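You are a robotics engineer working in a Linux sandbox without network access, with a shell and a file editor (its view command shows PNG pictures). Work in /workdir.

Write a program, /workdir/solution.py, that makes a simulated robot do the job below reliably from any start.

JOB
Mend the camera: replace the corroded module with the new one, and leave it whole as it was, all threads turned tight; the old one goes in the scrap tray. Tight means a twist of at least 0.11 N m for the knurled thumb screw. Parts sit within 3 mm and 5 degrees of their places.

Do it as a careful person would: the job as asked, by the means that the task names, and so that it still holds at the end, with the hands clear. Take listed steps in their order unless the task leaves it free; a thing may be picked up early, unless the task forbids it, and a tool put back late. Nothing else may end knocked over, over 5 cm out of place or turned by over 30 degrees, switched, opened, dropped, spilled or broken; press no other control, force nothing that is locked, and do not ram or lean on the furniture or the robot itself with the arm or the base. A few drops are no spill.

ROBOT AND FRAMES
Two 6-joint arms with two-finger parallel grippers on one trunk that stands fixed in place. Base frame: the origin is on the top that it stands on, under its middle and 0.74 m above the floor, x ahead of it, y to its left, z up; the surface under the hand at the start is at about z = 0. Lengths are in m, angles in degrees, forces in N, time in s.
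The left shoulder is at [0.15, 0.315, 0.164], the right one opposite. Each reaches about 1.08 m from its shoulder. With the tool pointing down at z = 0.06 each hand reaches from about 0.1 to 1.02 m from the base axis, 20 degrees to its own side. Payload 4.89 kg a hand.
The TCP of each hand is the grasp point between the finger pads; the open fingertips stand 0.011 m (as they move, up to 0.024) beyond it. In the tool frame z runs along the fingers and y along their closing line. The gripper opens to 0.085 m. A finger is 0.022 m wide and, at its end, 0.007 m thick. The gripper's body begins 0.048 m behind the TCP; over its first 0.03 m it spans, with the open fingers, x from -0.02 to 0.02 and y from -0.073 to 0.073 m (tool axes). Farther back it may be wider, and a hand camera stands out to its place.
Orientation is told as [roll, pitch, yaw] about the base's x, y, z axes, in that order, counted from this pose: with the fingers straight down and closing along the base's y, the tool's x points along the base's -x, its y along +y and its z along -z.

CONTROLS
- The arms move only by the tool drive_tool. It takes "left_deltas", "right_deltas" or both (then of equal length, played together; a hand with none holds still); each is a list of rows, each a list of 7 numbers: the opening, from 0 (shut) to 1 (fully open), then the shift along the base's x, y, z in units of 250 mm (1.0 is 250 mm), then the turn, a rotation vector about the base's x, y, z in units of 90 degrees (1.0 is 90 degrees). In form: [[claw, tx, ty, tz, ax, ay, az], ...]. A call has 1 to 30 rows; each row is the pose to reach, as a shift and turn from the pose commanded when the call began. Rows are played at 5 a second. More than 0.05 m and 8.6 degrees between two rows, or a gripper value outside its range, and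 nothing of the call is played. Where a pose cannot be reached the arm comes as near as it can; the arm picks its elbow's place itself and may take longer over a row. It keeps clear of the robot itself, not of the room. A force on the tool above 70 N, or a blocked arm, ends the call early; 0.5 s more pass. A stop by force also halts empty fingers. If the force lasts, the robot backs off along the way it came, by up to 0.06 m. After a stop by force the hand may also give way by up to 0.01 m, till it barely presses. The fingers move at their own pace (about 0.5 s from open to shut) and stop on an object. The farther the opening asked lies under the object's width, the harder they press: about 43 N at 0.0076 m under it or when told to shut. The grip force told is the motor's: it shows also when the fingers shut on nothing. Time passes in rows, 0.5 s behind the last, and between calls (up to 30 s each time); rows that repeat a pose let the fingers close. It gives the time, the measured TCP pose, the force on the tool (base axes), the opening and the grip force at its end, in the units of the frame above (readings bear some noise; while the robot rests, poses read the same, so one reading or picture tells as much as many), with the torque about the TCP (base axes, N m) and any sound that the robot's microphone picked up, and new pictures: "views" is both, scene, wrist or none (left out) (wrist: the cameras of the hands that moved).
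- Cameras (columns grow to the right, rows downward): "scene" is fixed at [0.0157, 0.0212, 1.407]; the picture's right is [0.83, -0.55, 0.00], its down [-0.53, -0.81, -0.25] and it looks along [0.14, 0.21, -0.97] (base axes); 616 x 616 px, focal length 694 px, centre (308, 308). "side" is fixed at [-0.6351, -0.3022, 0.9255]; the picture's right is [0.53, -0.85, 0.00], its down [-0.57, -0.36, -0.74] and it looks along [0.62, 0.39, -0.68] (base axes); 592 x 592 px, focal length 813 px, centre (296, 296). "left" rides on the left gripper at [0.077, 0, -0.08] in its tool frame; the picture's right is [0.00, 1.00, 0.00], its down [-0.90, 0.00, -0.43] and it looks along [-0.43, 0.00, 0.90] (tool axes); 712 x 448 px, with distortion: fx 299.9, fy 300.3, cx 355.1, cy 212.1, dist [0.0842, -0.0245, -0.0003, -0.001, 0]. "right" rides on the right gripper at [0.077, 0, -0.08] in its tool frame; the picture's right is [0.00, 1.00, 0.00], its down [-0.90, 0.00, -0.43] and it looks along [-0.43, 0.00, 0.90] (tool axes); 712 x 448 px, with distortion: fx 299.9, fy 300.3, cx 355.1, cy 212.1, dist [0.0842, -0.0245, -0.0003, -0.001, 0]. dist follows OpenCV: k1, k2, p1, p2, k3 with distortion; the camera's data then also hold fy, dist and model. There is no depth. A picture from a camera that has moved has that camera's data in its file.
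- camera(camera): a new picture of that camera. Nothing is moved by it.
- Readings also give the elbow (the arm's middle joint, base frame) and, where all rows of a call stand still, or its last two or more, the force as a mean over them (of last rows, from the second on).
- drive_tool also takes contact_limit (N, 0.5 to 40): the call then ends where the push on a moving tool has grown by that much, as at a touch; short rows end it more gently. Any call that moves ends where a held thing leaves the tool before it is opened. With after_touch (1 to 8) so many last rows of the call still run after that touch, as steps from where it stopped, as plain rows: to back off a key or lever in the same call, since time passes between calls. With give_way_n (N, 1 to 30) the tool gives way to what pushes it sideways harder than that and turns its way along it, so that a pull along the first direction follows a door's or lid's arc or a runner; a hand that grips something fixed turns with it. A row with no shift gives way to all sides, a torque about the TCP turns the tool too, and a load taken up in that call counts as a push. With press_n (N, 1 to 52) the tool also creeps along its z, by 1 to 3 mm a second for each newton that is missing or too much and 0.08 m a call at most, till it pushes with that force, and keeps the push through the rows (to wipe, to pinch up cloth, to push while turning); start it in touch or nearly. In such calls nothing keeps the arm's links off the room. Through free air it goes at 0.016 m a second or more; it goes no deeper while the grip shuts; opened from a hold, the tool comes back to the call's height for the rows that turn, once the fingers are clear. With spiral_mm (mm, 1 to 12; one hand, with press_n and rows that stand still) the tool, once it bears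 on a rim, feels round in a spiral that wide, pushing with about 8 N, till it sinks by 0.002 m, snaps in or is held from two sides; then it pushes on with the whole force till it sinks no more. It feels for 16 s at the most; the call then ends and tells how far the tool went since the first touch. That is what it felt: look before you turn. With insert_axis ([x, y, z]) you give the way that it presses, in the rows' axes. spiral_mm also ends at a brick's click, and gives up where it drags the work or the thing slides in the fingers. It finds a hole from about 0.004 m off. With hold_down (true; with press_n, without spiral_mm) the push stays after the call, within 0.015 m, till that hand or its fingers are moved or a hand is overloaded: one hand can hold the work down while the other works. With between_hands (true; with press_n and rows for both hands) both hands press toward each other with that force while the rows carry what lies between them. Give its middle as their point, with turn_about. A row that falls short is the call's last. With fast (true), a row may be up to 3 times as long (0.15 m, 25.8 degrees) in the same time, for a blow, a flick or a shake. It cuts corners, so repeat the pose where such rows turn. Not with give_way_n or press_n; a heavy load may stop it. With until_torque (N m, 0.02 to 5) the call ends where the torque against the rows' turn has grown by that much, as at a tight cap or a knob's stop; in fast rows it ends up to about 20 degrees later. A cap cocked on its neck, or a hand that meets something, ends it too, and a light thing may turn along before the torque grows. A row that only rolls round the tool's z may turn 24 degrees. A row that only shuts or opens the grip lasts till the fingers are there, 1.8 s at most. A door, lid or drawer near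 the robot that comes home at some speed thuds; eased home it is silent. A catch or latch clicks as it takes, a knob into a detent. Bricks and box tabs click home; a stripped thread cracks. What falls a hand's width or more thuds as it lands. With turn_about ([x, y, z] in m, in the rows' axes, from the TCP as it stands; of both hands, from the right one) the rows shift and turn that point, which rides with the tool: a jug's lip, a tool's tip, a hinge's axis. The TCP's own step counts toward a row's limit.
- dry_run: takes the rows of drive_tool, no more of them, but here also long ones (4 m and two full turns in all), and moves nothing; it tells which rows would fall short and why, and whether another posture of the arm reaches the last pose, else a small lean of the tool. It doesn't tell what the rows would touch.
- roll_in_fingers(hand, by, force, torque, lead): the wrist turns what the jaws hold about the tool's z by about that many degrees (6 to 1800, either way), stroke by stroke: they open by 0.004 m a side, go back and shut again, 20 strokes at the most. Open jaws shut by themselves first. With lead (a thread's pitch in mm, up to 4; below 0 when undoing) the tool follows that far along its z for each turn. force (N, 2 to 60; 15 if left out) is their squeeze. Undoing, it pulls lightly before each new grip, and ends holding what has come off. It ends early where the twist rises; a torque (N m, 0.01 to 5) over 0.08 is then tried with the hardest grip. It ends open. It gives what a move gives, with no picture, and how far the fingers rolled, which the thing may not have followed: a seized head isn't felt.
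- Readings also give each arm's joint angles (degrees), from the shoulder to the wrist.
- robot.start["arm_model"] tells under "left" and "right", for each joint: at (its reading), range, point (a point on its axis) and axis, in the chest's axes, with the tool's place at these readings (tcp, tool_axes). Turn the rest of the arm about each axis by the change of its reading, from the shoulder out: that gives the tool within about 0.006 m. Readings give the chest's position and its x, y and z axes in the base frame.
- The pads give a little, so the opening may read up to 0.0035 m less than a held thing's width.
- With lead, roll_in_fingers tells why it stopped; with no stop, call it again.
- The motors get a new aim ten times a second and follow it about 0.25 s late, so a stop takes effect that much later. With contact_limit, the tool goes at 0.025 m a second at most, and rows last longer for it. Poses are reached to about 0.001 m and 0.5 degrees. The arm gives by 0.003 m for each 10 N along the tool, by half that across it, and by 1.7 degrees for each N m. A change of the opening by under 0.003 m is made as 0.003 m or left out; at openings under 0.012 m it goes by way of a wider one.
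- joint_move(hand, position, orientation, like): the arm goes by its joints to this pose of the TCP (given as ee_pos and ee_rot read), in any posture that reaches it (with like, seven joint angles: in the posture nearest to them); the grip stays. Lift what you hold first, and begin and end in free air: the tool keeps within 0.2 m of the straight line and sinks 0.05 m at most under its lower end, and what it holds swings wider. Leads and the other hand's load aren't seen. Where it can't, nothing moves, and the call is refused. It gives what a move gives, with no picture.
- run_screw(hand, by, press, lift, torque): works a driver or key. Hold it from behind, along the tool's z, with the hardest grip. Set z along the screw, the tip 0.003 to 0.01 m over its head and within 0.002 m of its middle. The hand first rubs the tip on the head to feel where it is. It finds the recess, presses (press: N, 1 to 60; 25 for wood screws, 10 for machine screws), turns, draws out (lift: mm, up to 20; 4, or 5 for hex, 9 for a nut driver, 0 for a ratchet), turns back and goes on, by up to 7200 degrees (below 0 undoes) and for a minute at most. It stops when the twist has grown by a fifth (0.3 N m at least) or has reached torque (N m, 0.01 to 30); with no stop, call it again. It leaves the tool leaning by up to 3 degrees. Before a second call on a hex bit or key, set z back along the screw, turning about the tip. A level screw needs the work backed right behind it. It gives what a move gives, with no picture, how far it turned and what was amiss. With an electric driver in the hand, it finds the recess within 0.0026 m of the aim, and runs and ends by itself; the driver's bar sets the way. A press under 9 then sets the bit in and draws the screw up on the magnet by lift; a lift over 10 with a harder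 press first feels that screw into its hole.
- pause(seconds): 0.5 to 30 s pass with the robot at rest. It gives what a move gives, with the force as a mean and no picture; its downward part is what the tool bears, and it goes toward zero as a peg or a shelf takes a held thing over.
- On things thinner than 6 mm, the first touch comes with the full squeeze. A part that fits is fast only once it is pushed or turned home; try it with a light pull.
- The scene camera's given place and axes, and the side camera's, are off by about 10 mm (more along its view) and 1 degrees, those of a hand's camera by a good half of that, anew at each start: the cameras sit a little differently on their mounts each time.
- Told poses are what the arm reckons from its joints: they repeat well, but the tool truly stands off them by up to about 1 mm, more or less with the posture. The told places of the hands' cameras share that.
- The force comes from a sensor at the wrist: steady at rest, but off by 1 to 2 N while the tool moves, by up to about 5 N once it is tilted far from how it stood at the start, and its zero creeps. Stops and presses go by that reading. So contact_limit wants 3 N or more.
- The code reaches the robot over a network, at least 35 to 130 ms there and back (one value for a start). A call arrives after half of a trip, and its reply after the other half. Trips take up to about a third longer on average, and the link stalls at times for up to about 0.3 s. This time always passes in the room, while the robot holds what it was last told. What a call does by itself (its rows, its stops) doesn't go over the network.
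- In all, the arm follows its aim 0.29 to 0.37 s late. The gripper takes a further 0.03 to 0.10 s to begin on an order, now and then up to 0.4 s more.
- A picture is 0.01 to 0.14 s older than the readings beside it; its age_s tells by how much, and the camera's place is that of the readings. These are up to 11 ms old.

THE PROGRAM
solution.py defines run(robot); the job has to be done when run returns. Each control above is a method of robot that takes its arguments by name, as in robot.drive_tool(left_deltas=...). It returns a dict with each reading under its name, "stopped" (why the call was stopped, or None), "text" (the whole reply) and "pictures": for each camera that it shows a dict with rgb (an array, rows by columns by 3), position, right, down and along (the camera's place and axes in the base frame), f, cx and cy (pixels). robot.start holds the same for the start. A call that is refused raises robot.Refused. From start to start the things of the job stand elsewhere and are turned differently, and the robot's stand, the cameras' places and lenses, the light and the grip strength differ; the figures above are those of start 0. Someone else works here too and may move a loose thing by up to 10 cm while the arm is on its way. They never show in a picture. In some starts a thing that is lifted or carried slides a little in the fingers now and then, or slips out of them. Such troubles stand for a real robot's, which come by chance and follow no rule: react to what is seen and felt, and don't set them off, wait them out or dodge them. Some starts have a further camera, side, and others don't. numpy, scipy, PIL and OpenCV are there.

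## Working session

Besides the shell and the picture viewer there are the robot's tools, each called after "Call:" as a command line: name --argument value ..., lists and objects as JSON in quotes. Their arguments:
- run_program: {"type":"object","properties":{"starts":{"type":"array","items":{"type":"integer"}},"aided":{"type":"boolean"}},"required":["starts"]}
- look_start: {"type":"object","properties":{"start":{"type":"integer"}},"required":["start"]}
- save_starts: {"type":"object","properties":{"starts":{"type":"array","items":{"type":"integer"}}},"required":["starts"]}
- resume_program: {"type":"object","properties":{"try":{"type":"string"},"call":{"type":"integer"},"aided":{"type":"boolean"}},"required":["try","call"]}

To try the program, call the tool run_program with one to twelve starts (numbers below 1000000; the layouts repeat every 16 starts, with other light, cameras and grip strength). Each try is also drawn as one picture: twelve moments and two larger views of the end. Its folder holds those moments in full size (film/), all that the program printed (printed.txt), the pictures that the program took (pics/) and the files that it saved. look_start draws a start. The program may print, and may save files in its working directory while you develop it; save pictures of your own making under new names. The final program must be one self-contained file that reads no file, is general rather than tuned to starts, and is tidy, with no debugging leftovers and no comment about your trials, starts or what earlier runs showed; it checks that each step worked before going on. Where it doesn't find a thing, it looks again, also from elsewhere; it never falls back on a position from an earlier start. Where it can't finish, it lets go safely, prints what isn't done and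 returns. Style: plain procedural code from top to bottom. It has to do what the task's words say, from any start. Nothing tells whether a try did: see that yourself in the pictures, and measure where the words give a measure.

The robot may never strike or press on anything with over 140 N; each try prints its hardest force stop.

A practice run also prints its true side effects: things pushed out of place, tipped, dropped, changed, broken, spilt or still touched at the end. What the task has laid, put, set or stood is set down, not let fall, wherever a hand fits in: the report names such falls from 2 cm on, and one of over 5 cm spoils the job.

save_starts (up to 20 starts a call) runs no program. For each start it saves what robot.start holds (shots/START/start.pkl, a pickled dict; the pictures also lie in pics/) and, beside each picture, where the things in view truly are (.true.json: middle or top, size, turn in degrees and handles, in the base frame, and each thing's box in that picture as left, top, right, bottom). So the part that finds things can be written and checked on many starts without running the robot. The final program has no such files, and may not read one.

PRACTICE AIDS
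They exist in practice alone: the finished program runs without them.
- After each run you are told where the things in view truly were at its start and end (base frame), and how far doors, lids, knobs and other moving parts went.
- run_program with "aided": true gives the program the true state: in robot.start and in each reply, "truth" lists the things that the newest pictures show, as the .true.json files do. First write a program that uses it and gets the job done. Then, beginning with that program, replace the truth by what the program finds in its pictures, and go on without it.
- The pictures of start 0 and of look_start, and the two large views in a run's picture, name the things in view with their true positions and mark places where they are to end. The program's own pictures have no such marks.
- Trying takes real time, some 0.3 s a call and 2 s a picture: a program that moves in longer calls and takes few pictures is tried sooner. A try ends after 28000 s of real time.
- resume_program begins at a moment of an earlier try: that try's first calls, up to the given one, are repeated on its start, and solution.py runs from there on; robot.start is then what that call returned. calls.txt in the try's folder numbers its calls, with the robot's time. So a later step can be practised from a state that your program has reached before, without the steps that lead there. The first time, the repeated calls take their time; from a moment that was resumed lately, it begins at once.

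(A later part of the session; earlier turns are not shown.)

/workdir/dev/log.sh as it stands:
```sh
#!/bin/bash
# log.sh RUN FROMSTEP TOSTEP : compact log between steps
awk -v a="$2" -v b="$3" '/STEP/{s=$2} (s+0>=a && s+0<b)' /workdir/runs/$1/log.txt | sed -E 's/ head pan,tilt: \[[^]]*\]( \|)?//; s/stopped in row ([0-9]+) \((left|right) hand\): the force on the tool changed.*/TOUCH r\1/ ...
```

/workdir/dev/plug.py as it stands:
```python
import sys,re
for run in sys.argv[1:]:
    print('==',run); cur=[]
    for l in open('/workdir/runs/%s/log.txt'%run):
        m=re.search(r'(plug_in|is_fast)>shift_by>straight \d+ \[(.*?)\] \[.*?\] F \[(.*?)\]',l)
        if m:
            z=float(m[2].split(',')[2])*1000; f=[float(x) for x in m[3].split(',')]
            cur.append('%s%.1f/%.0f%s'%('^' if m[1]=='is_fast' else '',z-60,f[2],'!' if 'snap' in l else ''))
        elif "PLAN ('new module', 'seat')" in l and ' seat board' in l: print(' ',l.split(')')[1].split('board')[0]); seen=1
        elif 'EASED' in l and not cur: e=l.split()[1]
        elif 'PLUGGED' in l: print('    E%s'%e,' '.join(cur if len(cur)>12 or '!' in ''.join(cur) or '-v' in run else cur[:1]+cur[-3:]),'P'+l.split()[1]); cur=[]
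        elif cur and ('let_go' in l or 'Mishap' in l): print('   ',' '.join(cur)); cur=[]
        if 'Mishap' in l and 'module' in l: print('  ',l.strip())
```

```bash
cd /workdir; dev/log.sh 054_start191 0 1 330 | head -70
```

```text
   c1 2 l find_bench>shift 3 [0.3833,-0.0564,0.4103] [-0.1,0.2,-0.2] F [-0.2,-0.3,-0.1] Tz -0.01 w 0.0851 
   c2 3 r find_bench>shift 4 [0.4299,-0.4896,0.4099] [0.0,0.0,0.0] F [-0.3,0.1,-0.4] Tz -0.01 w 0.0851 
Looking again: there is no clear way for the right arm
   c3 34 r find_bench>go 2 [0.43,-0.4897,0.4098] [0.0,0.0,0.0] F [-0.5,-0.2,-0.2] Tz -0.01 w 0.0851 
   c4 37 l find_bench>board_guesses>go 11 [0.169,-0.1447,0.4098] [0.1,0.0,-46.7] F [0.1,0.2,-0.3] Tz 0.02 w 0.0851 left hand out of reach,approached as far as the arm can: row 8 (row 8: the arm would meet the other arm; short by 0.008 m and 2.0 degrees)
Mishap: the left arm was held up on its way
   c5 38 l recover>set_fingers 3 [0.1693,-0.1447,0.4099] [0.0,0.1,-46.6] F [0.2,0.5,0.1] Tz 0.02 w 0.0851 
   c6 39 l recover>shift 2 [0.1693,-0.1447,0.4099] [0.0,0.1,-46.6] F [0.2,0.3,-0.1] Tz 0.02 w 0.0851 
   c7 40 l find_bench>shift 2 [0.1693,-0.1447,0.4099] [0.0,0.1,-46.6] F [0.0,0.2,-0.3] Tz 0.02 w 0.0851 
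   c8 42 r find_bench>shift 2 [0.4299,-0.4897,0.4098] [0.0,0.0,0.0] F [-0.6,0.0,-0.7] Tz -0.02 w 0.0851 
   c9 46 r survey_board>look_at>go 11 [0.6011,-0.366,0.5208] [0.0,-0.1,-2.8] F [-0.7,-0.6,0.1] Tz 0.0 w 0.0851 right hand out of reach,approached as far as the arm can: row 9 (row 9: the arm would meet the other arm; short by 0.029 m and 0.0 degrees)
Looking again: the right arm was held up on its way
   c10 48 r find_bench>go 9 [0.4293,-0.4899,0.4103] [0.0,0.1,0.0] F [-0.1,0.0,0.3] Tz 0.0 w 0.0851 
   c11 51 l find_bench>board_guesses>go 9 [0.218,-0.0973,0.5451] [-0.2,0.4,-0.1] F [-0.3,0.3,-0.5] Tz 0.01 w 0.0851 
   c12 58 l find_bench>board_guesses>go 29 [-0.0197,-0.0315,0.6165] [0.3,0.0,-111.1] F [0.1,0.0,-0.1] Tz 0.01 w 0.0851 
   c13 59 l find_bench>board_guesses>go 6 [-0.0359,-0.0211,0.6222] [0.0,0.1,-120.0] F [-0.3,0.0,0.0] Tz 0.01 w 0.0851 left hand out of reach,approached as far as the arm can: row 3 (row 3: the arm would meet the robot's body; short by 0.005 m and 2.0 degrees)
Mishap: the left arm was held up on its way
   c14 60 l recover>set_fingers 3 [-0.0358,-0.0211,0.6222] [0.0,0.1,-120.0] F [-0.1,0.2,-0.3] Tz 0.0 w 0.0851 
   c15 62 l recover>shift 2 [-0.0358,-0.0211,0.6222] [0.0,0.1,-120.0] F [-0.3,0.1,-0.2] Tz 0.01 w 0.0851 
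   c16 63 l find_bench>shift 2 [-0.0358,-0.0211,0.6222] [0.0,0.1,-120.0] F [-0.3,-0.2,-0.1] Tz 0.01 w 0.0851 
   c17 64 r find_bench>shift 2 [0.4295,-0.4897,0.4103] [0.0,0.1,0.0] F [-0.1,-0.3,0.5] Tz 0.0 w 0.0851 
   c18 70 r survey_board>look_at>go 18 [0.1672,-0.0891,0.2801] [0.1,39.9,44.9] F [-1.1,0.1,1.6] Tz 0.05 w 0.0851 
  c19 pic v001 right ['survey_board','look_at']
   c20 74 r survey_board>look_at>go 19 [0.19,-0.0387,0.2811] [35.7,-18.6,148.8] F [-1.6,0.5,1.3] Tz 0.11 w 0.0851 
   c21 77 r survey_board>look_at>go 11 [0.2022,-0.014,0.2804] [0.0,-39.7,-150.3] F [-1.5,0.4,1.7] Tz 0.08 w 0.0851 
  c22 pic v002 right ['survey_board','look_at']
   c23 82 r survey_board>look_at>go 18 [0.2061,-0.0896,0.283] [37.6,13.4,103.0] F [-1.5,1.3,1.7] Tz 0.16 w 0.0851 
   c24 85 r survey_board>look_at>go 12 [0.2017,-0.1339,0.2806] [0.3,40.0,30.3] F [-1.1,1.0,1.1] Tz 0.12 w 0.0851 
  c25 pic v003 right ['survey_board','look_at']
  CAL 3 share 0.96 [  31.4 -150.2    0. ] z([0. 0. 1.]) y90.1 [array([-5.2 , 4.96, 1.53]),array([ 0.74, 0.28,-0.54])] err [-0.6 -0.2 -0.5] truth [0.032,-0.15,0.062] yaw 90.0 tilt 0 0.2s
  FIT tray like 0.66 [211.9 -36.6   0. ] z([0. 0. 1.]) y157.2 moved [ 0.  -0.5  0. ] [0. 0. 0.] err [  5.9 -16.6   0. ] truth None yaw 63.0 tilt None
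  FIT new module like 0.89 [-64.3 101.6  15. ] z([-0.575  0.818  0.   ]) y125.1 moved [0.3 0.4 0. ] [-0.  0. -2.] err [-1.3  0.6 -0. ] truth [-0.063,0.101,0.015] yaw 125.0 tilt 90
  FIT new module like 0.86 [-64.  100.1  15. ] z([-0.597  0.802  0.   ]) y126.6 moved [ 1.1 -0.1  0. ] [-0.  -0.  -0.1] err [-1.  -0.9 -0. ] truth [-0.063,0.101,0.015] yaw 125.0 tilt 90
  FIT new module like 0.58 [ 17.8 -86.3  15. ] z([0.794 0.608 0.   ]) y37.4 moved [ 0.5 -1.9  0. ] [0.  0.  3.8] err [  80.8 -187.3    0. ] truth [-0.063,0.101,0.015] yaw 125.0 tilt 90
  FIT new module like 0.88 [-64.4 101.9  15. ] z([-0.585  0.811  0.   ]) y125.8 moved [-0.1  0.3  0. ] [-0.  -0.  -1.3] err [-1.4  0.9 -0. ] truth [-0.063,0.101,0.015] yaw 125.0 tilt 90
  FIT new module like 0.72 [  14.3 -359.1   21. ] z([0. 0. 1.]) y118.7 moved [0. 0. 0.] [0. 0. 0.] err [  77.3 -460.1    6. ] truth [-0.063,0.101,0.015] yaw 125.0 tilt 90
  TABLE 1.7s 
     leaflet [-275.9  -63.1    0. ] z([0. 0. 1.]) y100.9 no truth 
     tray [211.9 -36.6   0. ] z([0. 0. 1.]) y157.2 err [  5.9 -16.6   0. ] truth None yaw 63.0 tilt None 
     new module [-64.3 101.6  15. ] z([-0.575  0.818  0.   ]) y125.1 err [-1.3  0.6 -0. ] truth [-0.063,0.101,0.015] yaw 125.0 tilt 90
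   c26 90 r survey_board>look_at>go 11 [0.0309,-0.2104,0.1698] [-0.1,-0.2,-0.1] F [-0.2,-0.4,0.3] Tz 0.0 w 0.0851 
  c27 pic v004 right ['survey_board','look_at']
   c28 95 r survey_board>look_at>go 19 [0.0311,-0.0898,0.1698] [0.0,0.0,-89.9] F [-0.6,-0.5,0.2] Tz 0.0 w 0.0851 
  c29 pic v005 right ['survey_board','look_at']
   c30 97 r survey_board>look_at>go 3 [0.0314,-0.0903,0.2303] [0.0,0.1,-89.9] F [-0.3,-0.2,0.1] Tz -0.01 w 0.0851 
   c31 102 r survey_board>look_at>go 20 [0.0359,-0.1465,0.2129] [0.2,0.0,23.7] F [-0.8,0.6,0.2] Tz 0.0 w 0.0851 
   c32 107 r survey_board>look_at>go 20 [0.0332,-0.1948,0.1839] [-0.1,-0.2,137.5] F [-0.8,0.1,0.3] Tz 0.0 w 0.0851 
   c33 109 r survey_board>look_at>go 9 [0.0314,-0.2101,0.17] [0.0,0.0,-180.0] F [-0.4,0.5,0.7] Tz 0.01 w 0.0851 
  c34 pic v006 right ['survey_board','look_at']
   c35 114 r survey_board>look_at>go 19 [0.0311,-0.0896,0.1705] [-0.2,-0.1,90.1] F [-0.3,-0.7,0.2] Tz -0.01 w 0.0851 
  c36 pic v007 right ['survey_board','look_at']
  CAL 7 share 0.94 [  31.1 -150.4    0. ] z([0. 0. 1.]) y90.0 [array([-3.44, 4.19, 0.71]),array([ 0.64, 0.01,-0.5 ])] err [-0.9 -0.4 -0.5] truth [0.032,-0.15,0.062] yaw 90.0 tilt 0 0.4s
   c37 122 l find_bench>take_over>go 28 [0.4476,0.4155,0.4888] [-0.4,-0.2,-6.5] F [-0.5,0.2,0.2] Tz 0.0 w 0.0851 
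   c38 125 l find_bench>take_over>go 11 [0.3282,0.6445,0.4098] [0.0,-0.1,39.8] F [-0.2,0.0,0.0] Tz 0.02 w 0.0851 
```

```bash
cd /workdir && cat /tmp/tr2.py; cat /tmp/st2.py; python3 dev/plug.py 054_start178
```

```text
import pickle,glob,sys
for run in sorted(glob.glob('/workdir/runs/04[0-7]*')):
    fs=sorted(glob.glob(run+'/v*.pkl'))
    if len(fs)<40 or 'is mended' not in open(run+'/log.txt').read(): continue
    d=pickle.load(open(fs[-1],'rb'))
    t={x['name']:x for x in d['truth'] or []}
    r=[(n[:6],t[n].get('tilt'),t[n]['centre'][2]) for n in ('new module','infrared lamp ring','lens shroud','dome cover') if n in t]
    if len(r)<4 or any(x[1] for x in r) or [x[2] for x in r]!=[0.045,0.053,0.046,0.062]: print(run[-12:],r)
import re,glob,sys,numpy as np
g=lambda s: np.array(s.strip('[]').split(),float)
for part,out in (('shroud',7),('ring',8),('cover',6)):
    rows=[]
    for f in sorted(glob.glob('runs/04[0-7]*/log.txt')):
        txt=open(f).read()
        m=re.search(r"Done: [^\n]*\n((?:(?!Done:).)*?)Done: fit the %s"%part,txt,re.S)
        if not m: continue
        seg=m[1]
        if 'DROP' in seg or 'slipped' in seg or 'LOCATE' in seg.split('EASED')[0]: continue
        first=seg.split('Mishap')[0]
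        mv=[g(x) for x in re.findall(r'FIT %s .*?moved (\[.*?\])'%part,first.split('HOLD')[0])]
        h=re.search(r'HOLD %s True (\[.*?\])'%part,first)
        e=re.findall(r'EASED (\S+)',first)
        if not h or not mv: continue
        tot=np.sum(mv,0)[:2]
        # tool yaw at pick and at hold check
        y1=float(re.findall(r'pick>set_fingers \d+ \[.*?\] \[.*?, .*?, (.*?)\]',first)[0])
        y2=float(re.findall(r'\d+ \[.*?\] \[.*?, .*?, (.*?)\] F',first.split('HOLD')[0])[-1])
        u=lambda y: np.array([np.cos(np.radians(y)),np.sin(np.radians(y))])
        rows.append((f.split('/')[1],tot@u(y1),g(h[1])[:2]@u(y2),e))
    a=np.array([[r[1],r[2],r[1]+r[2]] for r in rows])
    print(part,len(rows),'table fit along x: %.2f+-%.2f; hold: %.2f+-%.2f; sum (hold vs chain) %.2f+-%.2f'%tuple(np.c_[a.mean(0),a.std(0)].ravel()),'max',np.abs(a).max(0).round(1))
    for r in rows:
        if len(r[3])>1 or abs(r[1]+r[2])>1.2: print('   ',r[0],'%.1f %.1f sum %.1f'%(r[1],r[2],r[1]+r[2]),' '.join(r[3]))
== 054_start178
   left lean 7 w 0.03 seat 
    E5.5 6.9/4 6.9/7 6.9/13 6.6/15 6.5/18 6.4/21 6.4/24 5.1/27 3.4/26 2.4/26 0.4/26 0.3/29 0.3/32 -0.5/33 -2.1/33 -2.1/3 P-3.5
   Mishap: the plug of the new module is not home
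   left lean 0 w 0.013 seat 
    E5.5 18.8/3 18.8/6 18.8/13 18.7/15 18.5/18 18.5/20 13.5/12! 13.0/15 13.0/18 12.9/21 12.7/24 12.3/27 12.3/29 12.4/9 P-1.0
    ^12.4/-3
```

```bash
cd /workdir && dev/log.sh 047_start175 0 1 200 | head -12; for r in runs/04[0-7]_start* runs/054*; do s=${r##*start}; if [ -f $r/log.txt ] && head -3 $r/log.txt | grep -q "c1 "; then echo $((s%16)) $s $(head -2 $r/log.txt | grep -o "shift[_a-z>]* [0-9]* \[[^]]*\]" | sed 's/.*\[//'); fi; done | sort -n | awk '{print}' | head -80; grep -l "Looking again" runs/0[345]*/log.txt
```

```text
   c1 2 l find_bench>shift 5 [0.4744,-0.0048,0.4096] [0.0,0.0,0.0] F [-0.6,0.6,-0.3] Tz -0.01 w 0.085 
   c2 3 r find_bench>shift 3 [0.4031,-0.4637,0.4101] [0.0,-0.1,0.1] F [-0.7,0.2,-0.7] Tz 0.01 w 0.085 
   c3 11 r survey_board>look_at>go 30 [0.3203,-0.317,0.3128] [20.0,-16.3,103.2] F [-0.3,0.2,-1.5] Tz 0.05 w 0.085 
   c4 15 r survey_board>look_at>go 13 [0.2431,-0.2587,0.2807] [0.2,-40.0,164.8] F [-1.7,0.7,-1.9] Tz 0.06 w 0.085 
  c5 pic v001 right ['survey_board','look_at']
   c6 17 r survey_board>look_at>go 5 [0.2397,-0.1377,0.2803] [0.0,-39.9,165.0] F [-1.6,0.1,-2.0] Tz 0.01 w 0.085 
  c7 pic v002 right ['survey_board','look_at']
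   c8 21 r survey_board>look_at>go 18 [0.2477,-0.1797,0.2788] [36.2,17.2,62.6] F [-2.7,0.7,-1.5] Tz 0.09 w 0.085 
   c9 24 r survey_board>look_at>go 11 [0.2513,-0.2025,0.2804] [-0.1,40.0,0.1] F [-3.1,1.1,-1.0] Tz 0.13 w 0.085 
  c10 pic v003 right ['survey_board','look_at']
  CAL 3 share 0.92 [  34.1 -150.     0. ] z([0. 0. 1.]) y90.2 [array([1.32,3.38,5.34]),array([0.34,0.02,0.37])] err [ 2.1 -0.  -0.5] truth [0.032,-0.15,0.062] yaw 90.0 tilt 0 0.2s
  FIT tray like 0.91 [207.9 -18.    0. ] z([0. 0. 1.]) y63.1 moved [0. 0. 0.] [0.  0.  0.2] err [1.9 2.  0. ] truth None yaw 63.0 tilt None
0 112 0.4218, 0.6513, 0.4097] 0.4697, 0.0661, 0.4106]
0 160 0.3035, 0.7769, 0.4102] 0.4679, 0.0779, 0.4094]
0 176 0.4641, 0.5487, 0.4101] 0.387, 0.0347, 0.4101]
1 113 0.4746, -0.0061, 0.4096] 0.3878, -0.478, 0.41]
1 161 0.5594, -0.0371, 0.4101] 0.3947, -0.4566, 0.4099]
1 177 0.3835, -0.0606, 0.4094] 0.3144, -0.7866, 0.41]
2 114 0.4914, 0.5559, 0.4096] 0.5131, -0.2821, 0.4103]
2 114 0.4914, 0.5559, 0.4096] 0.5135, -0.2821, 0.41]
2 146 0.4728, 0.5045, 0.41] 0.5135, -0.2818, 0.4102]
2 178 0.3876, 0.5704, 0.4101] 0.5127, -0.2818, 0.4102]
3 115 0.4745, -0.0107, 0.4098] 0.3156, -0.7877, 0.4099]
3 131 0.3882, -0.0026, 0.4101] 0.4985, -0.5922, 0.4103]
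3 163 0.5594, -0.0405, 0.4096] 0.4923, -0.5488, 0.4097]
3 179 0.388, -0.0008, 0.4101] 0.3732, -0.4794, 0.4102]
4 100 0.3831, -0.0595, 0.4101] 0.5114, -0.5367, 0.4098]
4 116 0.4744, -0.0142, 0.4103] 0.3116, -0.7845, 0.4096]
4 164 0.4715, -0.0498, 0.4098] 0.4341, -0.5986, 0.4096]
4 180 0.3838, -0.0558, 0.4097] 0.3146, -0.7874, 0.4102]
5 101 0.5575, -0.0619, 0.4096] 0.5156, -0.5371, 0.4101]
5 117 0.3838, -0.0582, 0.4097] 0.309, -0.7815, 0.4096]
5 165 0.4709, -0.0586, 0.4095] 0.5431, -0.5898, 0.41]
5 181 0.3879, -0.0101, 0.4099] 0.5247, -0.5481, 0.4101]
6 102 0.4673, -0.0814, 0.4097] 0.3176, -0.791, 0.4099]
6 166 0.4718, -0.0509, 0.4099] 0.3083, -0.7803, 0.4099]
6 182 0.4743, -0.0039, 0.4097] 0.3165, -0.79, 0.41]
7 119 0.3866, -0.0377, 0.4103] 0.3081, -0.7801, 0.4098]
7 119 0.3867, -0.0377, 0.4101] 0.3081, -0.78, 0.4099]
7 167 0.4727, -0.042, 0.4099] 0.4827, -0.6013, 0.4105]
7 183 0.3834, -0.0585, 0.4102] 0.3716, -0.4637, 0.4099]
8 104 0.3846, -0.0527, 0.4103] 0.6532, -0.2816, 0.4105]
8 88 0.385, -0.0493, 0.4099] 0.6528, -0.2823, 0.4104]
9 121 0.3856, -0.0493, 0.4096] 0.5038, -0.6074, 0.4101]
10 122 0.4672, -0.0855, 0.4096] 0.4649, -0.5945, 0.4101]
10 170 0.3838, -0.0608, 0.41] 0.4638, -0.5731, 0.4103]
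11 123 0.4106, 0.5618, 0.4098] 0.384, 0.0578, 0.41]
12 124 0.3125, 0.7848, 0.4103] 0.4745, 0.0128, 0.4101]
12 188 0.3021, 0.7748, 0.4099] 0.3855, 0.0489, 0.4099]
13 109 0.4743, 0.5603, 0.4097] 0.3841, 0.0576, 0.4099]
13 125 0.3964, 0.612, 0.4099] 0.3861, 0.0392, 0.4098]
13 189 0.4284, 0.4506, 0.4099] 0.3886, 0.0029, 0.4104]
14 110 0.4719, -0.0512, 0.4098] 0.6538, -0.2817, 0.4105]
14 126 0.3876, -0.0163, 0.41] 0.6534, -0.2817, 0.4108]
14 174 0.4692, -0.0719, 0.4099] 0.6534, -0.2816, 0.4102]
14 190 0.4663, -0.0894, 0.4096] 0.6532, -0.2818, 0.4102]
15 127 0.384, -0.0536, 0.4103] 0.4805, -0.542, 0.4099]
15 143 0.3867, -0.0285, 0.4091] 0.4549, -0.6635, 0.4098]
15 175 0.4744, -0.0048, 0.4096] 0.4031, -0.4637, 0.4101]
15 191 0.3833, -0.0564, 0.4103] 0.4299, -0.4896, 0.4099]
runs/039_start88/log.txt
runs/054_start191/log.txt
```

```bash
cd /workdir && grep -B3 -A3 "Looking again" runs/039_start88/log.txt | cut -c1-260; cat dev/bench.py | head -40; ls shots | wc -l
```

```text
   c11 31 r survey_board>look_at>go 27 [0.1405, -0.1922, 0.3602] [0.2, 0.0, -173.3] F [-0.1, 0.7, -0.5] Tz 0.0 w 0.0853 
   c12 32 r survey_board>look_at>go 3 [0.133, -0.1871, 0.3597] [0.2, 0.0, -164.9] F [-0.1, 1.2, -0.2] Tz -0.01 w 0.0853 
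  c13 pic v003 right ['survey_board', 'look_at']
Looking again: the camera on its board could not be made out
   c14 39 r find_bench>board_guesses>go 26 [0.3216, -0.2697, 0.3937] [0.1, 0.1, 82.6] F [-0.3, 1.3, -0.5] Tz 0.01 w 0.0853 
   c15 44 r find_bench>board_guesses>go 20 [0.41, -0.4202, 0.4105] [-0.1, 0.0, -0.1] F [0.2, 1.4, -1.1] Tz 0.0 w 0.0853 
  c16 pic v004 right ['find_bench', 'board_guesses']
--
   c23 62 r survey_board>look_at>go 27 [0.1457, -0.1899, 0.3606] [0.2, 0.0, -173.1] F [0.6, 1.1, -0.4] Tz 0.01 w 0.0853 
   c24 63 r survey_board>look_at>go 3 [0.1381, -0.1857, 0.3603] [0.1, 0.0, -165.1] F [0.9, 0.7, -0.2] Tz 0.01 w 0.0853 
  c25 pic v008 right ['survey_board', 'look_at']
Looking again: the camera on its board could not be made out
   c26 66 l find_bench>board_guesses>go 10 [0.3282, 0.195, 0.4097] [-0.1, 0.2, -40.0] F [0.4, -0.4, -0.3] Tz 0.02 w 0.0853 
  c27 pic v009 left ['find_bench', 'board_guesses']
  c28 pic v010 scene ['find_bench', 'board_guesses']
--
   c36 90 r survey_board>look_at>go 27 [0.1475, -0.1973, 0.3602] [0.2, -0.1, -173.4] F [-0.1, 0.4, -0.3] Tz 0.01 w 0.0853 
   c37 91 r survey_board>look_at>go 3 [0.1399, -0.193, 0.3604] [0.3, -0.2, -165.0] F [-0.2, 1.1, -0.6] Tz 0.01 w 0.0853 
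  c38 pic v013 right ['survey_board', 'look_at']
Looking again: the camera on its board could not be made out
   c39 96 r find_bench>board_guesses>go 17 [0.2753, -0.1852, 0.4003] [0.1, 0.4, 80.5] F [-0.4, 1.3, -0.1] Tz 0.0 w 0.0853 
   c40 98 r find_bench>board_guesses>go 7 [0.328, -0.195, 0.4094] [0.1, 0.3, 40.2] F [0.2, 0.8, -0.5] Tz -0.01 w 0.0853 
  c41 pic v014 right ['find_bench', 'board_guesses']
--
   c51 119 r survey_board>look_at>go 28 [0.1534, -0.1931, 0.36] [-0.1, -0.2, -173.1] F [0.2, 0.6, -0.8] Tz 0.0 w 0.0853 
   c52 120 r survey_board>look_at>go 3 [0.1457, -0.1887, 0.3598] [-0.1, -0.2, -165.1] F [0.0, 0.6, -0.7] Tz 0.0 w 0.0853 
  c53 pic v020 right ['survey_board', 'look_at']
Looking again: the camera on its board could not be made out
   c54 126 r find_bench>board_guesses>go 23 [0.121, -0.0754, 0.4105] [0.1, 0.3, 80.0] F [-0.5, 0.5, -0.7] Tz -0.01 w 0.0853 
   c55 127 r find_bench>board_guesses>go 1 [0.121, -0.0756, 0.4105] [0.1, 0.3, 80.0] F [-0.5, 0.5, -0.7] Tz 0.0 w 0.0853 
  c56 pic v021 right ['find_bench', 'board_guesses']
--
   c64 146 r survey_board>look_at>go 27 [0.1469, -0.19, 0.3605] [0.2, 0.3, -173.0] F [-0.2, -0.3, -0.4] Tz -0.01 w 0.0853 
   c65 147 r survey_board>look_at>go 3 [0.1391, -0.1859, 0.3602] [0.2, 0.3, -164.9] F [0.0, 0.7, 0.3] Tz 0.0 w 0.0853 
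  c66 pic v025 right ['survey_board', 'look_at']
Looking again: the camera on its board could not be made out
   c67 150 l find_bench>board_guesses>go 9 [-0.1151, 0.1167, 0.4097] [0.3, 0.1, -120.0] F [0.5, 0.1, 0.0] Tz 0.02 w 0.0853 
  c68 pic v026 left ['find_bench', 'board_guesses']
  c69 pic v027 scene ['find_bench', 'board_guesses']
--
   c77 173 r survey_board>look_at>go 27 [0.1474, -0.1909, 0.3603] [0.0, -0.1, -173.2] F [0.1, 0.7, -0.6] Tz 0.0 w 0.0853 
   c78 175 r survey_board>look_at>go 3 [0.1392, -0.1865, 0.36] [0.0, -0.1, -164.8] F [0.2, 0.3, -0.8] Tz 0.0 w 0.0853 
  c79 pic v030 right ['survey_board', 'look_at']
Looking again: the camera on its board could not be made out
   c80 178 r find_bench>board_guesses>go 13 [-0.1151, -0.1166, 0.4102] [0.0, 0.0, 120.1] F [-0.2, 0.4, -0.7] Tz -0.01 w 0.0853 
  c81 pic v031 right ['find_bench', 'board_guesses']
  c82 pic v032 scene ['find_bench', 'board_guesses']
--
   c89 202 r survey_board>look_at>go 28 [0.1468, -0.1907, 0.3602] [-0.1, -0.1, -172.9] F [-0.6, 1.0, -0.6] Tz -0.02 w 0.0853 
   c90 203 r survey_board>look_at>go 3 [0.1399, -0.1866, 0.3602] [-0.1, -0.1, -164.9] F [-0.4, 0.4, -0.1] Tz 0.01 w 0.0853 
  c91 pic v035 right ['survey_board', 'look_at']
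Looking again: the camera on its board could not be made out
   c92 206 l find_bench>board_guesses>go 9 [-0.21, 0.1967, 0.4099] [0.2, 0.2, -140.3] F [0.3, 0.0, -0.1] Tz 0.01 w 0.0853 the left forearm leant on something, up to 43 N | stopped in row 6 (left hand): the arm was blocked
Mishap: the left arm was held up on its way
   c93 207 l attempt>recover>set_fingers 3 [-0.2101, 0.1968, 0.4099] [0.1, 0.2, -140.4] F [0.2, 0.2, -0.2] Tz 0.01 w 0.0853 the left forearm leant on something, up to 10 N
--
   c104 234 r survey_board>look_at>go 27 [0.1406, -0.1917, 0.3601] [-0.1, -0.1, -173.1] F [0.7, 0.9, 0.2] Tz 0.0 w 0.0853 the left forearm leant on something, up to 9 N
   c105 236 r survey_board>look_at>go 3 [0.1329, -0.1871, 0.36] [-0.1, -0.1, -165.1] F [0.3, -0.2, -0.9] Tz -0.01 w 0.0853 the left forearm leant on something, up to 8 N
  c106 pic v038 right ['survey_board', 'look_at']
Looking again: the camera on its board could not be made out
   c107 242 r find_bench>board_guesses>go 26 [0.3219, -0.2698, 0.3935] [0.0, 0.0, 82.3] F [0.3, 0.9, -1.1] Tz 0.01 w 0.0853 the left forearm leant on something, up to 7 N
   c108 247 r find_bench>board_guesses>go 20 [0.4102, -0.4199, 0.4098] [0.2, 0.3, 0.3] F [-0.3, 1.4, -0.6] Tz 0.0 w 0.0853 the left forearm leant on something, up to 7 N
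  c109 pic v039 right ['find_bench', 'board_guesses']
--
   c116 263 r survey_board>look_at>go 27 [0.1473, -0.1897, 0.36] [0.2, 0.3, -173.4] F [0.3, 1.2, -0.7] Tz -0.02 w 0.0853 the left forearm leant on something, up to 8 N
   c117 265 r survey_board>look_at>go 3 [0.1398, -0.1852, 0.3599] [0.2, 0.3, -165.2] F [0.3, 0.3, -0.4] Tz 0.0 w 0.0853 the left forearm leant on something, up to 8 N
  c118 pic v043 right ['survey_board', 'look_at']
Looking again: the camera on its board could not be made out
   c119 270 l find_bench>board_guesses>go 19 [0.3287, 0.1951, 0.4102] [-0.2, -0.2, -39.9] F [0.1, -0.2, 0.0] Tz -0.01 w 0.0853 the left forearm leant on something, up to 7 N
  c120 pic v044 left ['find_bench', 'board_guesses']
  c121 pic v045 scene ['find_bench', 'board_guesses']
--
   c129 293 r survey_board>look_at>go 27 [0.1497, -0.1963, 0.3599] [0.0, 0.1, -173.5] F [0.0, 0.8, 0.1] Tz -0.01 w 0.0853 
   c130 294 r survey_board>look_at>go 3 [0.1416, -0.1922, 0.3598] [0.0, 0.0, -165.1] F [0.3, 0.5, -0.6] Tz -0.01 w 0.0853 
  c131 pic v048 right ['survey_board', 'look_at']
Looking again: the camera on its board could not be made out
   c132 299 r find_bench>board_guesses>go 17 [0.2765, -0.1855, 0.4005] [-0.2, 0.0, 80.6] F [-0.9, 0.8, -0.5] Tz -0.01 w 0.0853 
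   c133 301 r find_bench>board_guesses>go 7 [0.3285, -0.1948, 0.4103] [0.1, 0.0, 40.1] F [-0.9, 1.1, -0.2] Tz 0.0 w 0.0853 
  c134 pic v049 right ['find_bench', 'board_guesses']
--
   c144 324 r survey_board>look_at>go 28 [0.1536, -0.1943, 0.3594] [-0.3, 0.2, -173.1] F [-0.1, 0.4, -0.2] Tz -0.01 w 0.0853 
   c145 325 r survey_board>look_at>go 3 [0.1464, -0.1903, 0.3595] [0.0, 0.4, -165.2] F [-0.2, -0.2, -0.7] Tz -0.01 w 0.0853 
  c146 pic v055 right ['survey_board', 'look_at']
Looking again: the camera on its board could not be made out
   c147 331 r find_bench>board_guesses>go 23 [0.1212, -0.0751, 0.4099] [0.0, -0.5, 80.2] F [-0.1, 0.6, -0.4] Tz -0.02 w 0.0853 
   c148 332 r find_bench>board_guesses>go 1 [0.1212, -0.0752, 0.41] [0.0, -0.5, 80.2] F [-0.2, 0.2, -0.5] Tz -0.01 w 0.0853 
  c149 pic v056 right ['find_bench', 'board_guesses']
--
   c157 350 r survey_board>look_at>go 27 [0.1476, -0.1907, 0.3599] [0.1, 0.1, -173.2] F [0.5, 0.7, -0.7] Tz 0.0 w 0.0853 
   c158 351 r survey_board>look_at>go 3 [0.1402, -0.1855, 0.3603] [0.1, 0.1, -164.9] F [-0.6, 0.4, -0.5] Tz -0.01 w 0.0853 
  c159 pic v060 right ['survey_board', 'look_at']
Looking again: the camera on its board could not be made out
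   c160 354 l find_bench>board_guesses>go 9 [-0.1144, 0.1166, 0.4102] [-0.1, 0.0, -120.2] F [0.5, -0.1, 0.4] Tz 0.0 w 0.0853 
  c161 pic v061 left ['find_bench', 'board_guesses']
  c162 pic v062 scene ['find_bench', 'board_guesses']
--
   c170 378 r survey_board>look_at>go 27 [0.1474, -0.1911, 0.3599] [0.0, -0.3, -173.3] F [0.2, 0.5, -0.9] Tz -0.01 w 0.0853 
   c171 379 r survey_board>look_at>go 3 [0.14, -0.1862, 0.3598] [0.0, -0.3, -165.0] F [0.1, 0.6, -0.7] Tz -0.01 w 0.0853 
  c172 pic v065 right ['survey_board', 'look_at']
Looking again: the camera on its board could not be made out
   c173 383 r find_bench>board_guesses>go 13 [-0.1149, -0.1171, 0.41] [0.0, 0.3, 120.2] F [0.4, 0.6, -1.4] Tz -0.01 w 0.0853 
  c174 pic v066 right ['find_bench', 'board_guesses']
  c175 pic v067 scene ['find_bench', 'board_guesses']
--
   c182 404 r survey_board>look_at>go 27 [0.1473, -0.1898, 0.3604] [-0.2, -0.2, -173.2] F [0.1, 0.4, -0.6] Tz -0.01 w 0.0853 
   c183 406 r survey_board>look_at>go 3 [0.1392, -0.1858, 0.3604] [-0.4, 0.2, -165.1] F [0.0, 0.8, -0.5] Tz -0.02 w 0.0853 
  c184 pic v070 right ['survey_board', 'look_at']
Looking again: the camera on its board could not be made out
   c185 408 l find_bench>board_guesses>go 10 [-0.2217, 0.1917, 0.4091] [0.5, 0.5, -141.1] F [0.5, 0.5, 0.3] Tz 0.0 w 0.0853 the left forearm leant on something, up to 52 N | stopped in row 7 (left hand): the arm was blocked
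Mishap: the left arm was held up on its way
   c186 410 l attempt>recover>set_fingers 3 [-0.2216, 0.1918, 0.409] [0.5, 0.5, -141.1] F [0.6, 0.5, 0.2] Tz 0.01 w 0.0853 
--
   c197 438 r survey_board>look_at>go 27 [0.1402, -0.1924, 0.3603] [-0.3, -0.2, -173.3] F [0.1, 0.2, -0.5] Tz 0.0 w 0.0853 
   c198 439 r survey_board>look_at>go 3 [0.1329, -0.1877, 0.3602] [-0.2, -0.2, -164.9] F [-0.5, 0.6, -0.6] Tz 0.01 w 0.0853 
  c199 pic v073 right ['survey_board', 'look_at']
Looking again: the camera on its board could not be made out
   c200 445 r find_bench>board_guesses>go 26 [0.3209, -0.2697, 0.393] [0.0, -0.1, 82.3] F [-0.4, 1.1, -0.5] Tz -0.02 w 0.0853 
   c201 450 r find_bench>board_guesses>go 20 [0.4095, -0.4196, 0.4102] [0.2, 0.3, -0.1] F [0.0, 0.8, -0.5] Tz -0.01 w 0.0853 
  c202 pic v074 right ['find_bench', 'board_guesses']
--
   c209 467 r survey_board>look_at>go 28 [0.1463, -0.1897, 0.3595] [-0.1, -0.1, -173.1] F [0.1, 1.3, -0.2] Tz -0.02 w 0.0853 
   c210 468 r survey_board>look_at>go 3 [0.1385, -0.1855, 0.3598] [-0.2, -0.1, -164.9] F [-0.2, 0.2, -0.7] Tz -0.01 w 0.0853 
  c211 pic v078 right ['survey_board', 'look_at']
Looking again: the camera on its board could not be made out
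   c212 470 l find_bench>board_guesses>go 5 [-0.2212, 0.192, 0.51] [0.5, 0.4, -141.1] F [0.1, 0.3, 0.1] Tz 0.0 w 0.0853 
   c213 474 l find_bench>board_guesses>go 20 [0.1065, 0.0636, 0.5004] [-0.2, 0.5, -81.4] F [0.4, 0.2, 0.7] Tz 0.01 w 0.0853 the left forearm leant on something, up to 52 N | hardest press of base, trunk or arm so far: 43 N | stopped in row 13 (left hand): the 
Mishap: the left arm was held up on its way
--
   c225 503 r survey_board>look_at>go 27 [0.1405, -0.192, 0.3603] [-0.1, -0.3, -173.4] F [-0.1, 0.8, -0.2] Tz 0.0 w 0.0853 hardest press of base, trunk or arm so far: 43 N
   c226 505 r survey_board>look_at>go 3 [0.1327, -0.1871, 0.3601] [-0.1, -0.3, -165.2] F [0.2, 1.0, -0.6] Tz -0.01 w 0.0853 hardest press of base, trunk or arm so far: 43 N
  c227 pic v081 right ['survey_board', 'look_at']
Looking again: the camera on its board could not be made out
   c228 511 r find_bench>board_guesses>go 26 [0.3217, -0.2693, 0.3933] [0.3, 0.1, 82.4] F [-0.7, 0.9, -0.6] Tz 0.0 w 0.0853 hardest press of base, trunk or arm so far: 43 N
   c229 516 r find_bench>board_guesses>go 20 [0.4097, -0.4205, 0.41] [0.0, 0.1, 0.2] F [-0.2, 0.8, -0.8] Tz -0.01 w 0.0853 hardest press of base, trunk or arm so far: 43 N
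  c230 pic v082 right ['find_bench', 'board_guesses']
--
   c237 534 r survey_board>look_at>go 27 [0.1458, -0.1902, 0.3598] [0.2, 0.2, -173.4] F [-0.3, 0.9, -0.4] Tz 0.0 w 0.0853 hardest press of base, trunk or arm so far: 43 N
   c238 535 r survey_board>look_at>go 3 [0.1373, -0.1857, 0.3598] [0.2, 0.2, -165.0] F [0.4, 0.7, -0.1] Tz -0.02 w 0.0853 hardest press of base, trunk or arm so far: 43 N
  c239 pic v086 right ['survey_board', 'look_at']
Looking again: the camera on its board could not be made out
   c240 537 l find_bench>board_guesses>go 11 [0.1464, 0.0722, 0.4861] [-0.7, 0.6, -75.3] F [-0.5, 0.0, 0.3] Tz 0.02 w 0.0853 the left forearm leant on something, up to 31 N | hardest press of base, trunk or arm so far: 43 N | stopped in row 4 (left hand): the 
Mishap: the left arm was held up on its way
   c241 538 l attempt>recover>set_fingers 3 [0.1466, 0.0722, 0.486] [-0.6, 0.6, -75.2] F [-0.4, 0.0, 0.5] Tz 0.03 w 0.0853 the left forearm leant on something, up to 13 N | hardest press of base, trunk or arm so far: 43 N
--
   c252 566 r survey_board>look_at>go 27 [0.1405, -0.1921, 0.3599] [0.2, 0.1, -173.2] F [-0.6, -0.3, -1.0] Tz -0.01 w 0.0853 the left forearm leant on something, up to 9 N | hardest press of base, trunk or arm so far: 43 N
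   c253 567 r survey_board>look_at>go 3 [0.1327, -0.1873, 0.3597] [0.2, 0.1, -164.8] F [0.2, 0.7, 0.0] Tz 0.0 w 0.0853 the left forearm leant on something, up to 8 N | hardest press of base, trunk or arm so far: 43 N
  c254 pic v089 right ['survey_board', 'look_at']
Looking again: the camera on its board could not be made out
   c255 573 r find_bench>board_guesses>go 26 [0.3214, -0.2694, 0.3937] [-0.1, 0.1, 82.4] F [-0.6, 0.4, -0.1] Tz -0.03 w 0.0853 the left forearm leant on something, up to 8 N | hardest press of base, trunk or arm so far: 43 N
   c256 578 r find_bench>board_guesses>go 20 [0.4105, -0.4199, 0.4103] [0.0, 0.0, 0.2] F [0.1, 0.9, -0.6] Tz -0.01 w 0.0853 the left forearm leant on something, up to 8 N | hardest press of base, trunk or arm so far: 43 N
  c257 pic v090 right ['find_bench', 'board_guesses']
--
   c264 595 r survey_board>look_at>go 28 [0.1458, -0.1898, 0.36] [-0.3, 0.1, -173.1] F [0.0, 1.0, 0.4] Tz -0.02 w 0.0853 the left forearm leant on something, up to 8 N | hardest press of base, trunk or arm so far: 43 N
   c265 596 r survey_board>look_at>go 3 [0.1383, -0.186, 0.3601] [0.0, 0.3, -165.2] F [0.5, 0.9, -0.2] Tz -0.01 w 0.0853 the left forearm leant on something, up to 9 N | hardest press of base, trunk or arm so far: 43 N
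  c266 pic v094 right ['survey_board', 'look_at']
Looking again: the camera on its board could not be made out
   c267 597 l find_bench>board_guesses>go 9 [0.1507, 0.0739, 0.4838] [-0.7, 0.7, -74.7] F [-0.1, 0.2, 0.6] Tz 0.0 w 0.0853 the left forearm leant on something, up to 54 N | hardest press of base, trunk or arm so far: 44 N | stopped in row 2 (left hand): the ar
Mishap: the left arm was held up on its way
   c268 599 l attempt>recover>set_fingers 3 [0.1508, 0.0739, 0.4838] [-0.7, 0.7, -74.7] F [-0.1, 0.3, 0.6] Tz 0.01 w 0.0853 the left forearm leant on something, up to 11 N | hardest press of base, trunk or arm so far: 44 N
--
   c279 626 r survey_board>look_at>go 27 [0.1403, -0.1916, 0.3602] [-0.2, 0.0, -173.3] F [-0.2, 0.1, -0.6] Tz -0.01 w 0.0853 the left forearm leant on something, up to 6 N | hardest press of base, trunk or arm so far: 44 N
   c280 628 r survey_board>look_at>go 3 [0.1327, -0.1873, 0.3599] [-0.2, 0.0, -165.1] F [0.8, 0.5, -0.6] Tz -0.01 w 0.0853 hardest press of base, trunk or arm so far: 44 N
  c281 pic v097 right ['survey_board', 'look_at']
Looking again: the camera on its board could not be made out
   c282 634 r find_bench>board_guesses>go 26 [0.3216, -0.269, 0.3933] [0.1, -0.4, 82.6] F [-0.8, 0.8, 0.4] Tz -0.01 w 0.0853 hardest press of base, trunk or arm so far: 44 N
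   c283 639 r find_bench>board_guesses>go 20 [0.4098, -0.4201, 0.41] [0.2, -0.2, 0.3] F [-0.5, 1.5, -0.2] Tz -0.01 w 0.0853 hardest press of base, trunk or arm so far: 44 N
  c284 pic v098 right ['find_bench', 'board_guesses']
--
   c291 655 r survey_board>look_at>go 28 [0.1459, -0.1901, 0.3598] [0.0, 0.3, -173.0] F [-0.2, 0.3, 0.1] Tz 0.0 w 0.0853 hardest press of base, trunk or arm so far: 44 N
   c292 657 r survey_board>look_at>go 3 [0.1384, -0.1863, 0.3604] [0.0, 0.3, -165.0] F [-0.1, 0.5, -0.6] Tz -0.01 w 0.0853 hardest press of base, trunk or arm so far: 44 N
  c293 pic v102 right ['survey_board', 'look_at']
Looking again: the camera on its board could not be made out
   c294 660 l find_bench>board_guesses>go 9 [0.3282, 0.1949, 0.4099] [-0.1, 0.2, -40.2] F [-0.1, -0.3, 0.0] Tz -0.01 w 0.0853 the left forearm leant on something, up to 39 N | hardest press of base, trunk or arm so far: 44 N
  c295 pic v103 left ['find_bench', 'board_guesses']
  c296 pic v104 scene ['find_bench', 'board_guesses']
--
   c304 683 r survey_board>look_at>go 27 [0.1471, -0.1975, 0.3605] [-0.1, 0.2, -173.3] F [0.6, -0.3, -0.3] Tz -0.01 w 0.0853 hardest press of base, trunk or arm so far: 44 N
   c305 684 r survey_board>look_at>go 3 [0.1389, -0.1931, 0.3603] [-0.1, 0.2, -164.9] F [0.3, 0.3, -0.3] Tz -0.01 w 0.0853 hardest press of base, trunk or arm so far: 44 N
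  c306 pic v107 right ['survey_board', 'look_at']
Looking again: the camera on its board could not be made out
   c307 689 r find_bench>board_guesses>go 17 [0.276, -0.1854, 0.4008] [0.1, 0.0, 80.6] F [-0.3, 0.3, 0.0] Tz -0.01 w 0.0853 hardest press of base, trunk or arm so far: 44 N
   c308 691 r find_bench>board_guesses>go 7 [0.3286, -0.1948, 0.4099] [0.2, 0.0, 40.2] F [-0.5, 0.8, -0.9] Tz 0.0 w 0.0853 hardest press of base, trunk or arm so far: 44 N
  c309 pic v108 right ['find_bench', 'board_guesses']
--
   c319 714 r survey_board>look_at>go 28 [0.1534, -0.1944, 0.3601] [0.1, 0.2, -172.8] F [-0.3, 0.0, 0.4] Tz 0.01 w 0.0853 hardest press of base, trunk or arm so far: 44 N
   c320 715 r survey_board>look_at>go 3 [0.1462, -0.1903, 0.3607] [0.1, 0.2, -165.0] F [-0.1, -0.1, 0.0] Tz 0.0 w 0.0853 hardest press of base, trunk or arm so far: 44 N
  c321 pic v114 right ['survey_board', 'look_at']
Looking again: the camera on its board could not be made out
   c322 721 r find_bench>board_guesses>go 23 [0.1209, -0.0746, 0.4101] [0.2, -0.3, 80.1] F [-0.3, 0.3, 0.0] Tz -0.01 w 0.0853 hardest press of base, trunk or arm so far: 44 N
   c323 722 r find_bench>board_guesses>go 1 [0.1208, -0.0747, 0.41] [0.2, -0.3, 80.1] F [-0.4, 0.6, 0.2] Tz -0.01 w 0.0853 hardest press of base, trunk or arm so far: 44 N
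  c324 pic v115 right ['find_bench', 'board_guesses']
--
   c332 742 r survey_board>look_at>go 27 [0.1478, -0.1905, 0.3598] [0.1, 0.1, -173.3] F [-0.3, 0.6, -0.3] Tz 0.0 w 0.0853 hardest press of base, trunk or arm so far: 44 N
   c333 743 r survey_board>look_at>go 3 [0.1404, -0.1858, 0.3599] [0.1, 0.1, -165.1] F [0.6, 0.8, -0.7] Tz -0.01 w 0.0853 hardest press of base, trunk or arm so far: 44 N
  c334 pic v119 right ['survey_board', 'look_at']
Looking again: the camera on its board could not be made out
   c335 746 l find_bench>board_guesses>go 9 [-0.1147, 0.1164, 0.4099] [0.0, -0.1, -120.1] F [0.9, -0.2, -0.1] Tz 0.01 w 0.0853 hardest press of base, trunk or arm so far: 44 N
  c336 pic v120 left ['find_bench', 'board_guesses']
  c337 pic v121 scene ['find_bench', 'board_guesses']
--
   c345 771 r survey_board>look_at>go 27 [0.1474, -0.1907, 0.3594] [0.0, 0.0, -173.1] F [0.0, 0.7, -0.6] Tz 0.0 w 0.0853 hardest press of base, trunk or arm so far: 44 N
   c346 773 r survey_board>look_at>go 3 [0.1396, -0.1863, 0.3594] [0.0, 0.0, -164.7] F [-0.3, -0.1, -0.6] Tz -0.01 w 0.0853 hardest press of base, trunk or arm so far: 44 N
  c347 pic v124 right ['survey_board', 'look_at']
Looking again: the camera on its board could not be made out
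   c348 776 r find_bench>board_guesses>go 13 [-0.1148, -0.1163, 0.4104] [0.1, 0.1, 119.9] F [0.1, 0.7, -0.6] Tz -0.01 w 0.0853 hardest press of base, trunk or arm so far: 44 N
  c349 pic v125 right ['find_bench', 'board_guesses']
  c350 pic v126 scene ['find_bench', 'board_guesses']
--
   c357 798 r survey_board>look_at>go 27 [0.1474, -0.1909, 0.3597] [-0.1, 0.0, -173.2] F [0.2, 0.6, -0.3] Tz -0.01 w 0.0853 hardest press of base, trunk or arm so far: 44 N
   c358 800 r survey_board>look_at>go 3 [0.1402, -0.1862, 0.3597] [0.0, 0.0, -164.9] F [0.0, 0.5, 0.3] Tz 0.0 w 0.0853 hardest press of base, trunk or arm so far: 44 N
  c359 pic v129 right ['survey_board', 'look_at']
Looking again: the camera on its board could not be made out
   c360 803 l find_bench>board_guesses>go 9 [-0.2173, 0.1874, 0.409] [0.6, 0.3, -139.9] F [1.0, 0.8, 0.4] Tz 0.0 w 0.0853 the left forearm leant on something, up to 26 N | hardest press of base, trunk or arm so far: 44 N | stopped in row 6 (left hand): the arm
Mishap: the left arm was held up on its way
   c361 804 l attempt>recover>set_fingers 3 [-0.2173, 0.1871, 0.409] [0.5, 0.2, -139.9] F [0.9, 0.9, 0.4] Tz 0.0 w 0.0853 hardest press of base, trunk or arm so far: 44 N
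--
   c372 832 r survey_board>look_at>go 27 [0.1404, -0.1919, 0.3603] [0.0, 0.1, -173.2] F [0.4, 0.3, -0.6] Tz -0.01 w 0.0853 hardest press of base, trunk or arm so far: 44 N
   c373 833 r survey_board>look_at>go 3 [0.1325, -0.1876, 0.3602] [0.0, 0.1, -164.8] F [0.0, 0.2, -0.2] Tz -0.01 w 0.0853 hardest press of base, trunk or arm so far: 44 N
  c374 pic v132 right ['survey_board', 'look_at']
Looking again: the camera on its board could not be made out
   c375 840 r find_bench>board_guesses>go 26 [0.3209, -0.2691, 0.393] [0.1, -0.1, 82.5] F [-0.4, 1.0, 1.0] Tz -0.02 w 0.0853 hardest press of base, trunk or arm so far: 44 N
   c376 844 r find_bench>board_guesses>go 20 [0.4098, -0.4204, 0.4096] [0.2, 0.0, 0.2] F [-0.4, 1.0, -0.2] Tz -0.02 w 0.0853 hardest press of base, trunk or arm so far: 44 N
  c377 pic v133 right ['find_bench', 'board_guesses']
--
   c384 861 r survey_board>look_at>go 28 [0.1477, -0.1896, 0.3599] [0.0, 0.1, -172.9] F [0.3, 0.5, -0.3] Tz -0.02 w 0.0853 hardest press of base, trunk or arm so far: 44 N
   c385 863 r survey_board>look_at>go 3 [0.1405, -0.1848, 0.3601] [0.0, 0.0, -165.0] F [-0.3, 0.4, 0.3] Tz -0.02 w 0.0853 hardest press of base, trunk or arm so far: 44 N
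  c386 pic v137 right ['survey_board', 'look_at']
Looking again: the camera on its board could not be made out
   c387 865 l find_bench>board_guesses>go 5 [-0.2172, 0.1873, 0.51] [0.5, 0.2, -139.9] F [0.8, 0.2, -0.1] Tz 0.0 w 0.0853 hardest press of base, trunk or arm so far: 44 N
   c388 869 l find_bench>board_guesses>go 20 [0.1071, 0.0633, 0.5006] [-0.4, 0.4, -81.5] F [0.7, 0.3, 0.4] Tz 0.01 w 0.0853 the left forearm leant on something, up to 64 N | hardest press of base, trunk or arm so far: 64 N | stopped in row 13 (left hand): the 
Mishap: the left arm was held up on its way
--
   c400 898 r survey_board>look_at>go 27 [0.1406, -0.1922, 0.3605] [0.1, 0.3, -173.4] F [0.7, 0.1, 0.0] Tz -0.02 w 0.0853 hardest press of base, trunk or arm so far: 64 N
   c401 899 r survey_board>look_at>go 3 [0.1332, -0.1873, 0.3602] [0.1, 0.3, -164.9] F [0.3, 0.0, -0.7] Tz 0.0 w 0.0853 hardest press of base, trunk or arm so far: 64 N
  c402 pic v140 right ['survey_board', 'look_at']
Looking again: the camera on its board could not be made out
   c403 906 r find_bench>board_guesses>go 26 [0.3216, -0.2693, 0.3931] [0.0, -0.1, 82.5] F [-0.2, 0.5, -0.5] Tz -0.01 w 0.0853 hardest press of base, trunk or arm so far: 64 N
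   c404 910 r find_bench>board_guesses>go 20 [0.4099, -0.4203, 0.4097] [-0.2, 0.3, 0.2] F [-0.9, 1.1, -0.2] Tz -0.01 w 0.0853 hardest press of base, trunk or arm so far: 64 N
  c405 pic v141 right ['find_bench', 'board_guesses']
--
   c412 927 r survey_board>look_at>go 27 [0.1475, -0.1898, 0.36] [0.2, -0.3, -173.4] F [-1.0, 0.5, 0.0] Tz -0.01 w 0.0853 hardest press of base, trunk or arm so far: 64 N
   c413 929 r survey_board>look_at>go 3 [0.1397, -0.185, 0.3602] [0.2, -0.3, -165.0] F [0.9, 1.4, -0.1] Tz -0.01 w 0.0853 hardest press of base, trunk or arm so far: 64 N
  c414 pic v145 right ['survey_board', 'look_at']
Looking again: the camera on its board could not be made out
   c415 930 l find_bench>board_guesses>go 11 [0.1444, 0.0711, 0.487] [-0.8, 0.4, -75.6] F [0.4, 0.6, 0.1] Tz 0.01 w 0.0853 the left forearm leant on something, up to 22 N | hardest press of base, trunk or arm so far: 64 N | stopped in row 4 (left hand): the ar
Mishap: the left arm was held up on its way
   c416 932 l attempt>recover>set_fingers 3 [0.1446, 0.0712, 0.4869] [-0.8, 0.4, -75.6] F [0.5, 0.6, 0.0] Tz 0.02 w 0.0853 the left forearm leant on something, up to 12 N | hardest press of base, trunk or arm so far: 64 N
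"""bench.py NAME..: fit errors on the saved pictures of resting parts"""
exec(open('/workdir/dev/h.py').read())
NAMES = {'cover': ('dome cover', 0.0275), 'shroud': ('lens shroud', 0.018), 'ring': ('infrared lamp ring', 0.005), 'new module': ('new module', 0), 'tray': ('scrap', 0.004)}
RUNS = [a for a in sys.argv[1:] if '_start' in a] or ['019_start0', '019_start5', '019_start9', '019_start14', '016_start1', '016_start5']
for run in RUNS:
    E = {}
    for f in sorted(glob.glob('/workdir/runs/%s/v*.pkl' % run)):
        n = int(f[-7:-4])
        if n < 8 or run == '019_start0' and 45 < n < 95: continue
        d = load(run, n)
        if d['cam'] == 'scene' or S.held: continue
        for name in [a for a in sys.argv[1:] if a in NAMES]:
            t = d['T'].get(NAMES[name][0]); z = NAMES[name][1]
            if not t: continue
            c = np.array(t.get('centre', t.get('top')))
            if c[2] > 0.04 or norm(c - measured(S.hand)[:3, 3]) > 0.25 or norm((c - measured(S.hand)[:3, 3])[:2]) > 0.08: continue
            if name == 'new module':
                if name not in S.things or norm(S.things[name][:3, 3] - c) > 0.006: continue
                T = nudged(S.things[name], c - S.things[name][:3, 3])
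            else: T = pose((*c[:2], 0), t['yaw'])
            like, F = fitted(name, backdrop(d['view'], (name,)), nudged(T, (0.002, -0.002, 0)), 0.003)
            E.setdefault(name, []).append((like, norm((F - T)[:2, 3]) * 1000))
    for name, e in E.items(): print(run, name, ' '.join('%.2f/%.1f' % x for x in e))
75
```

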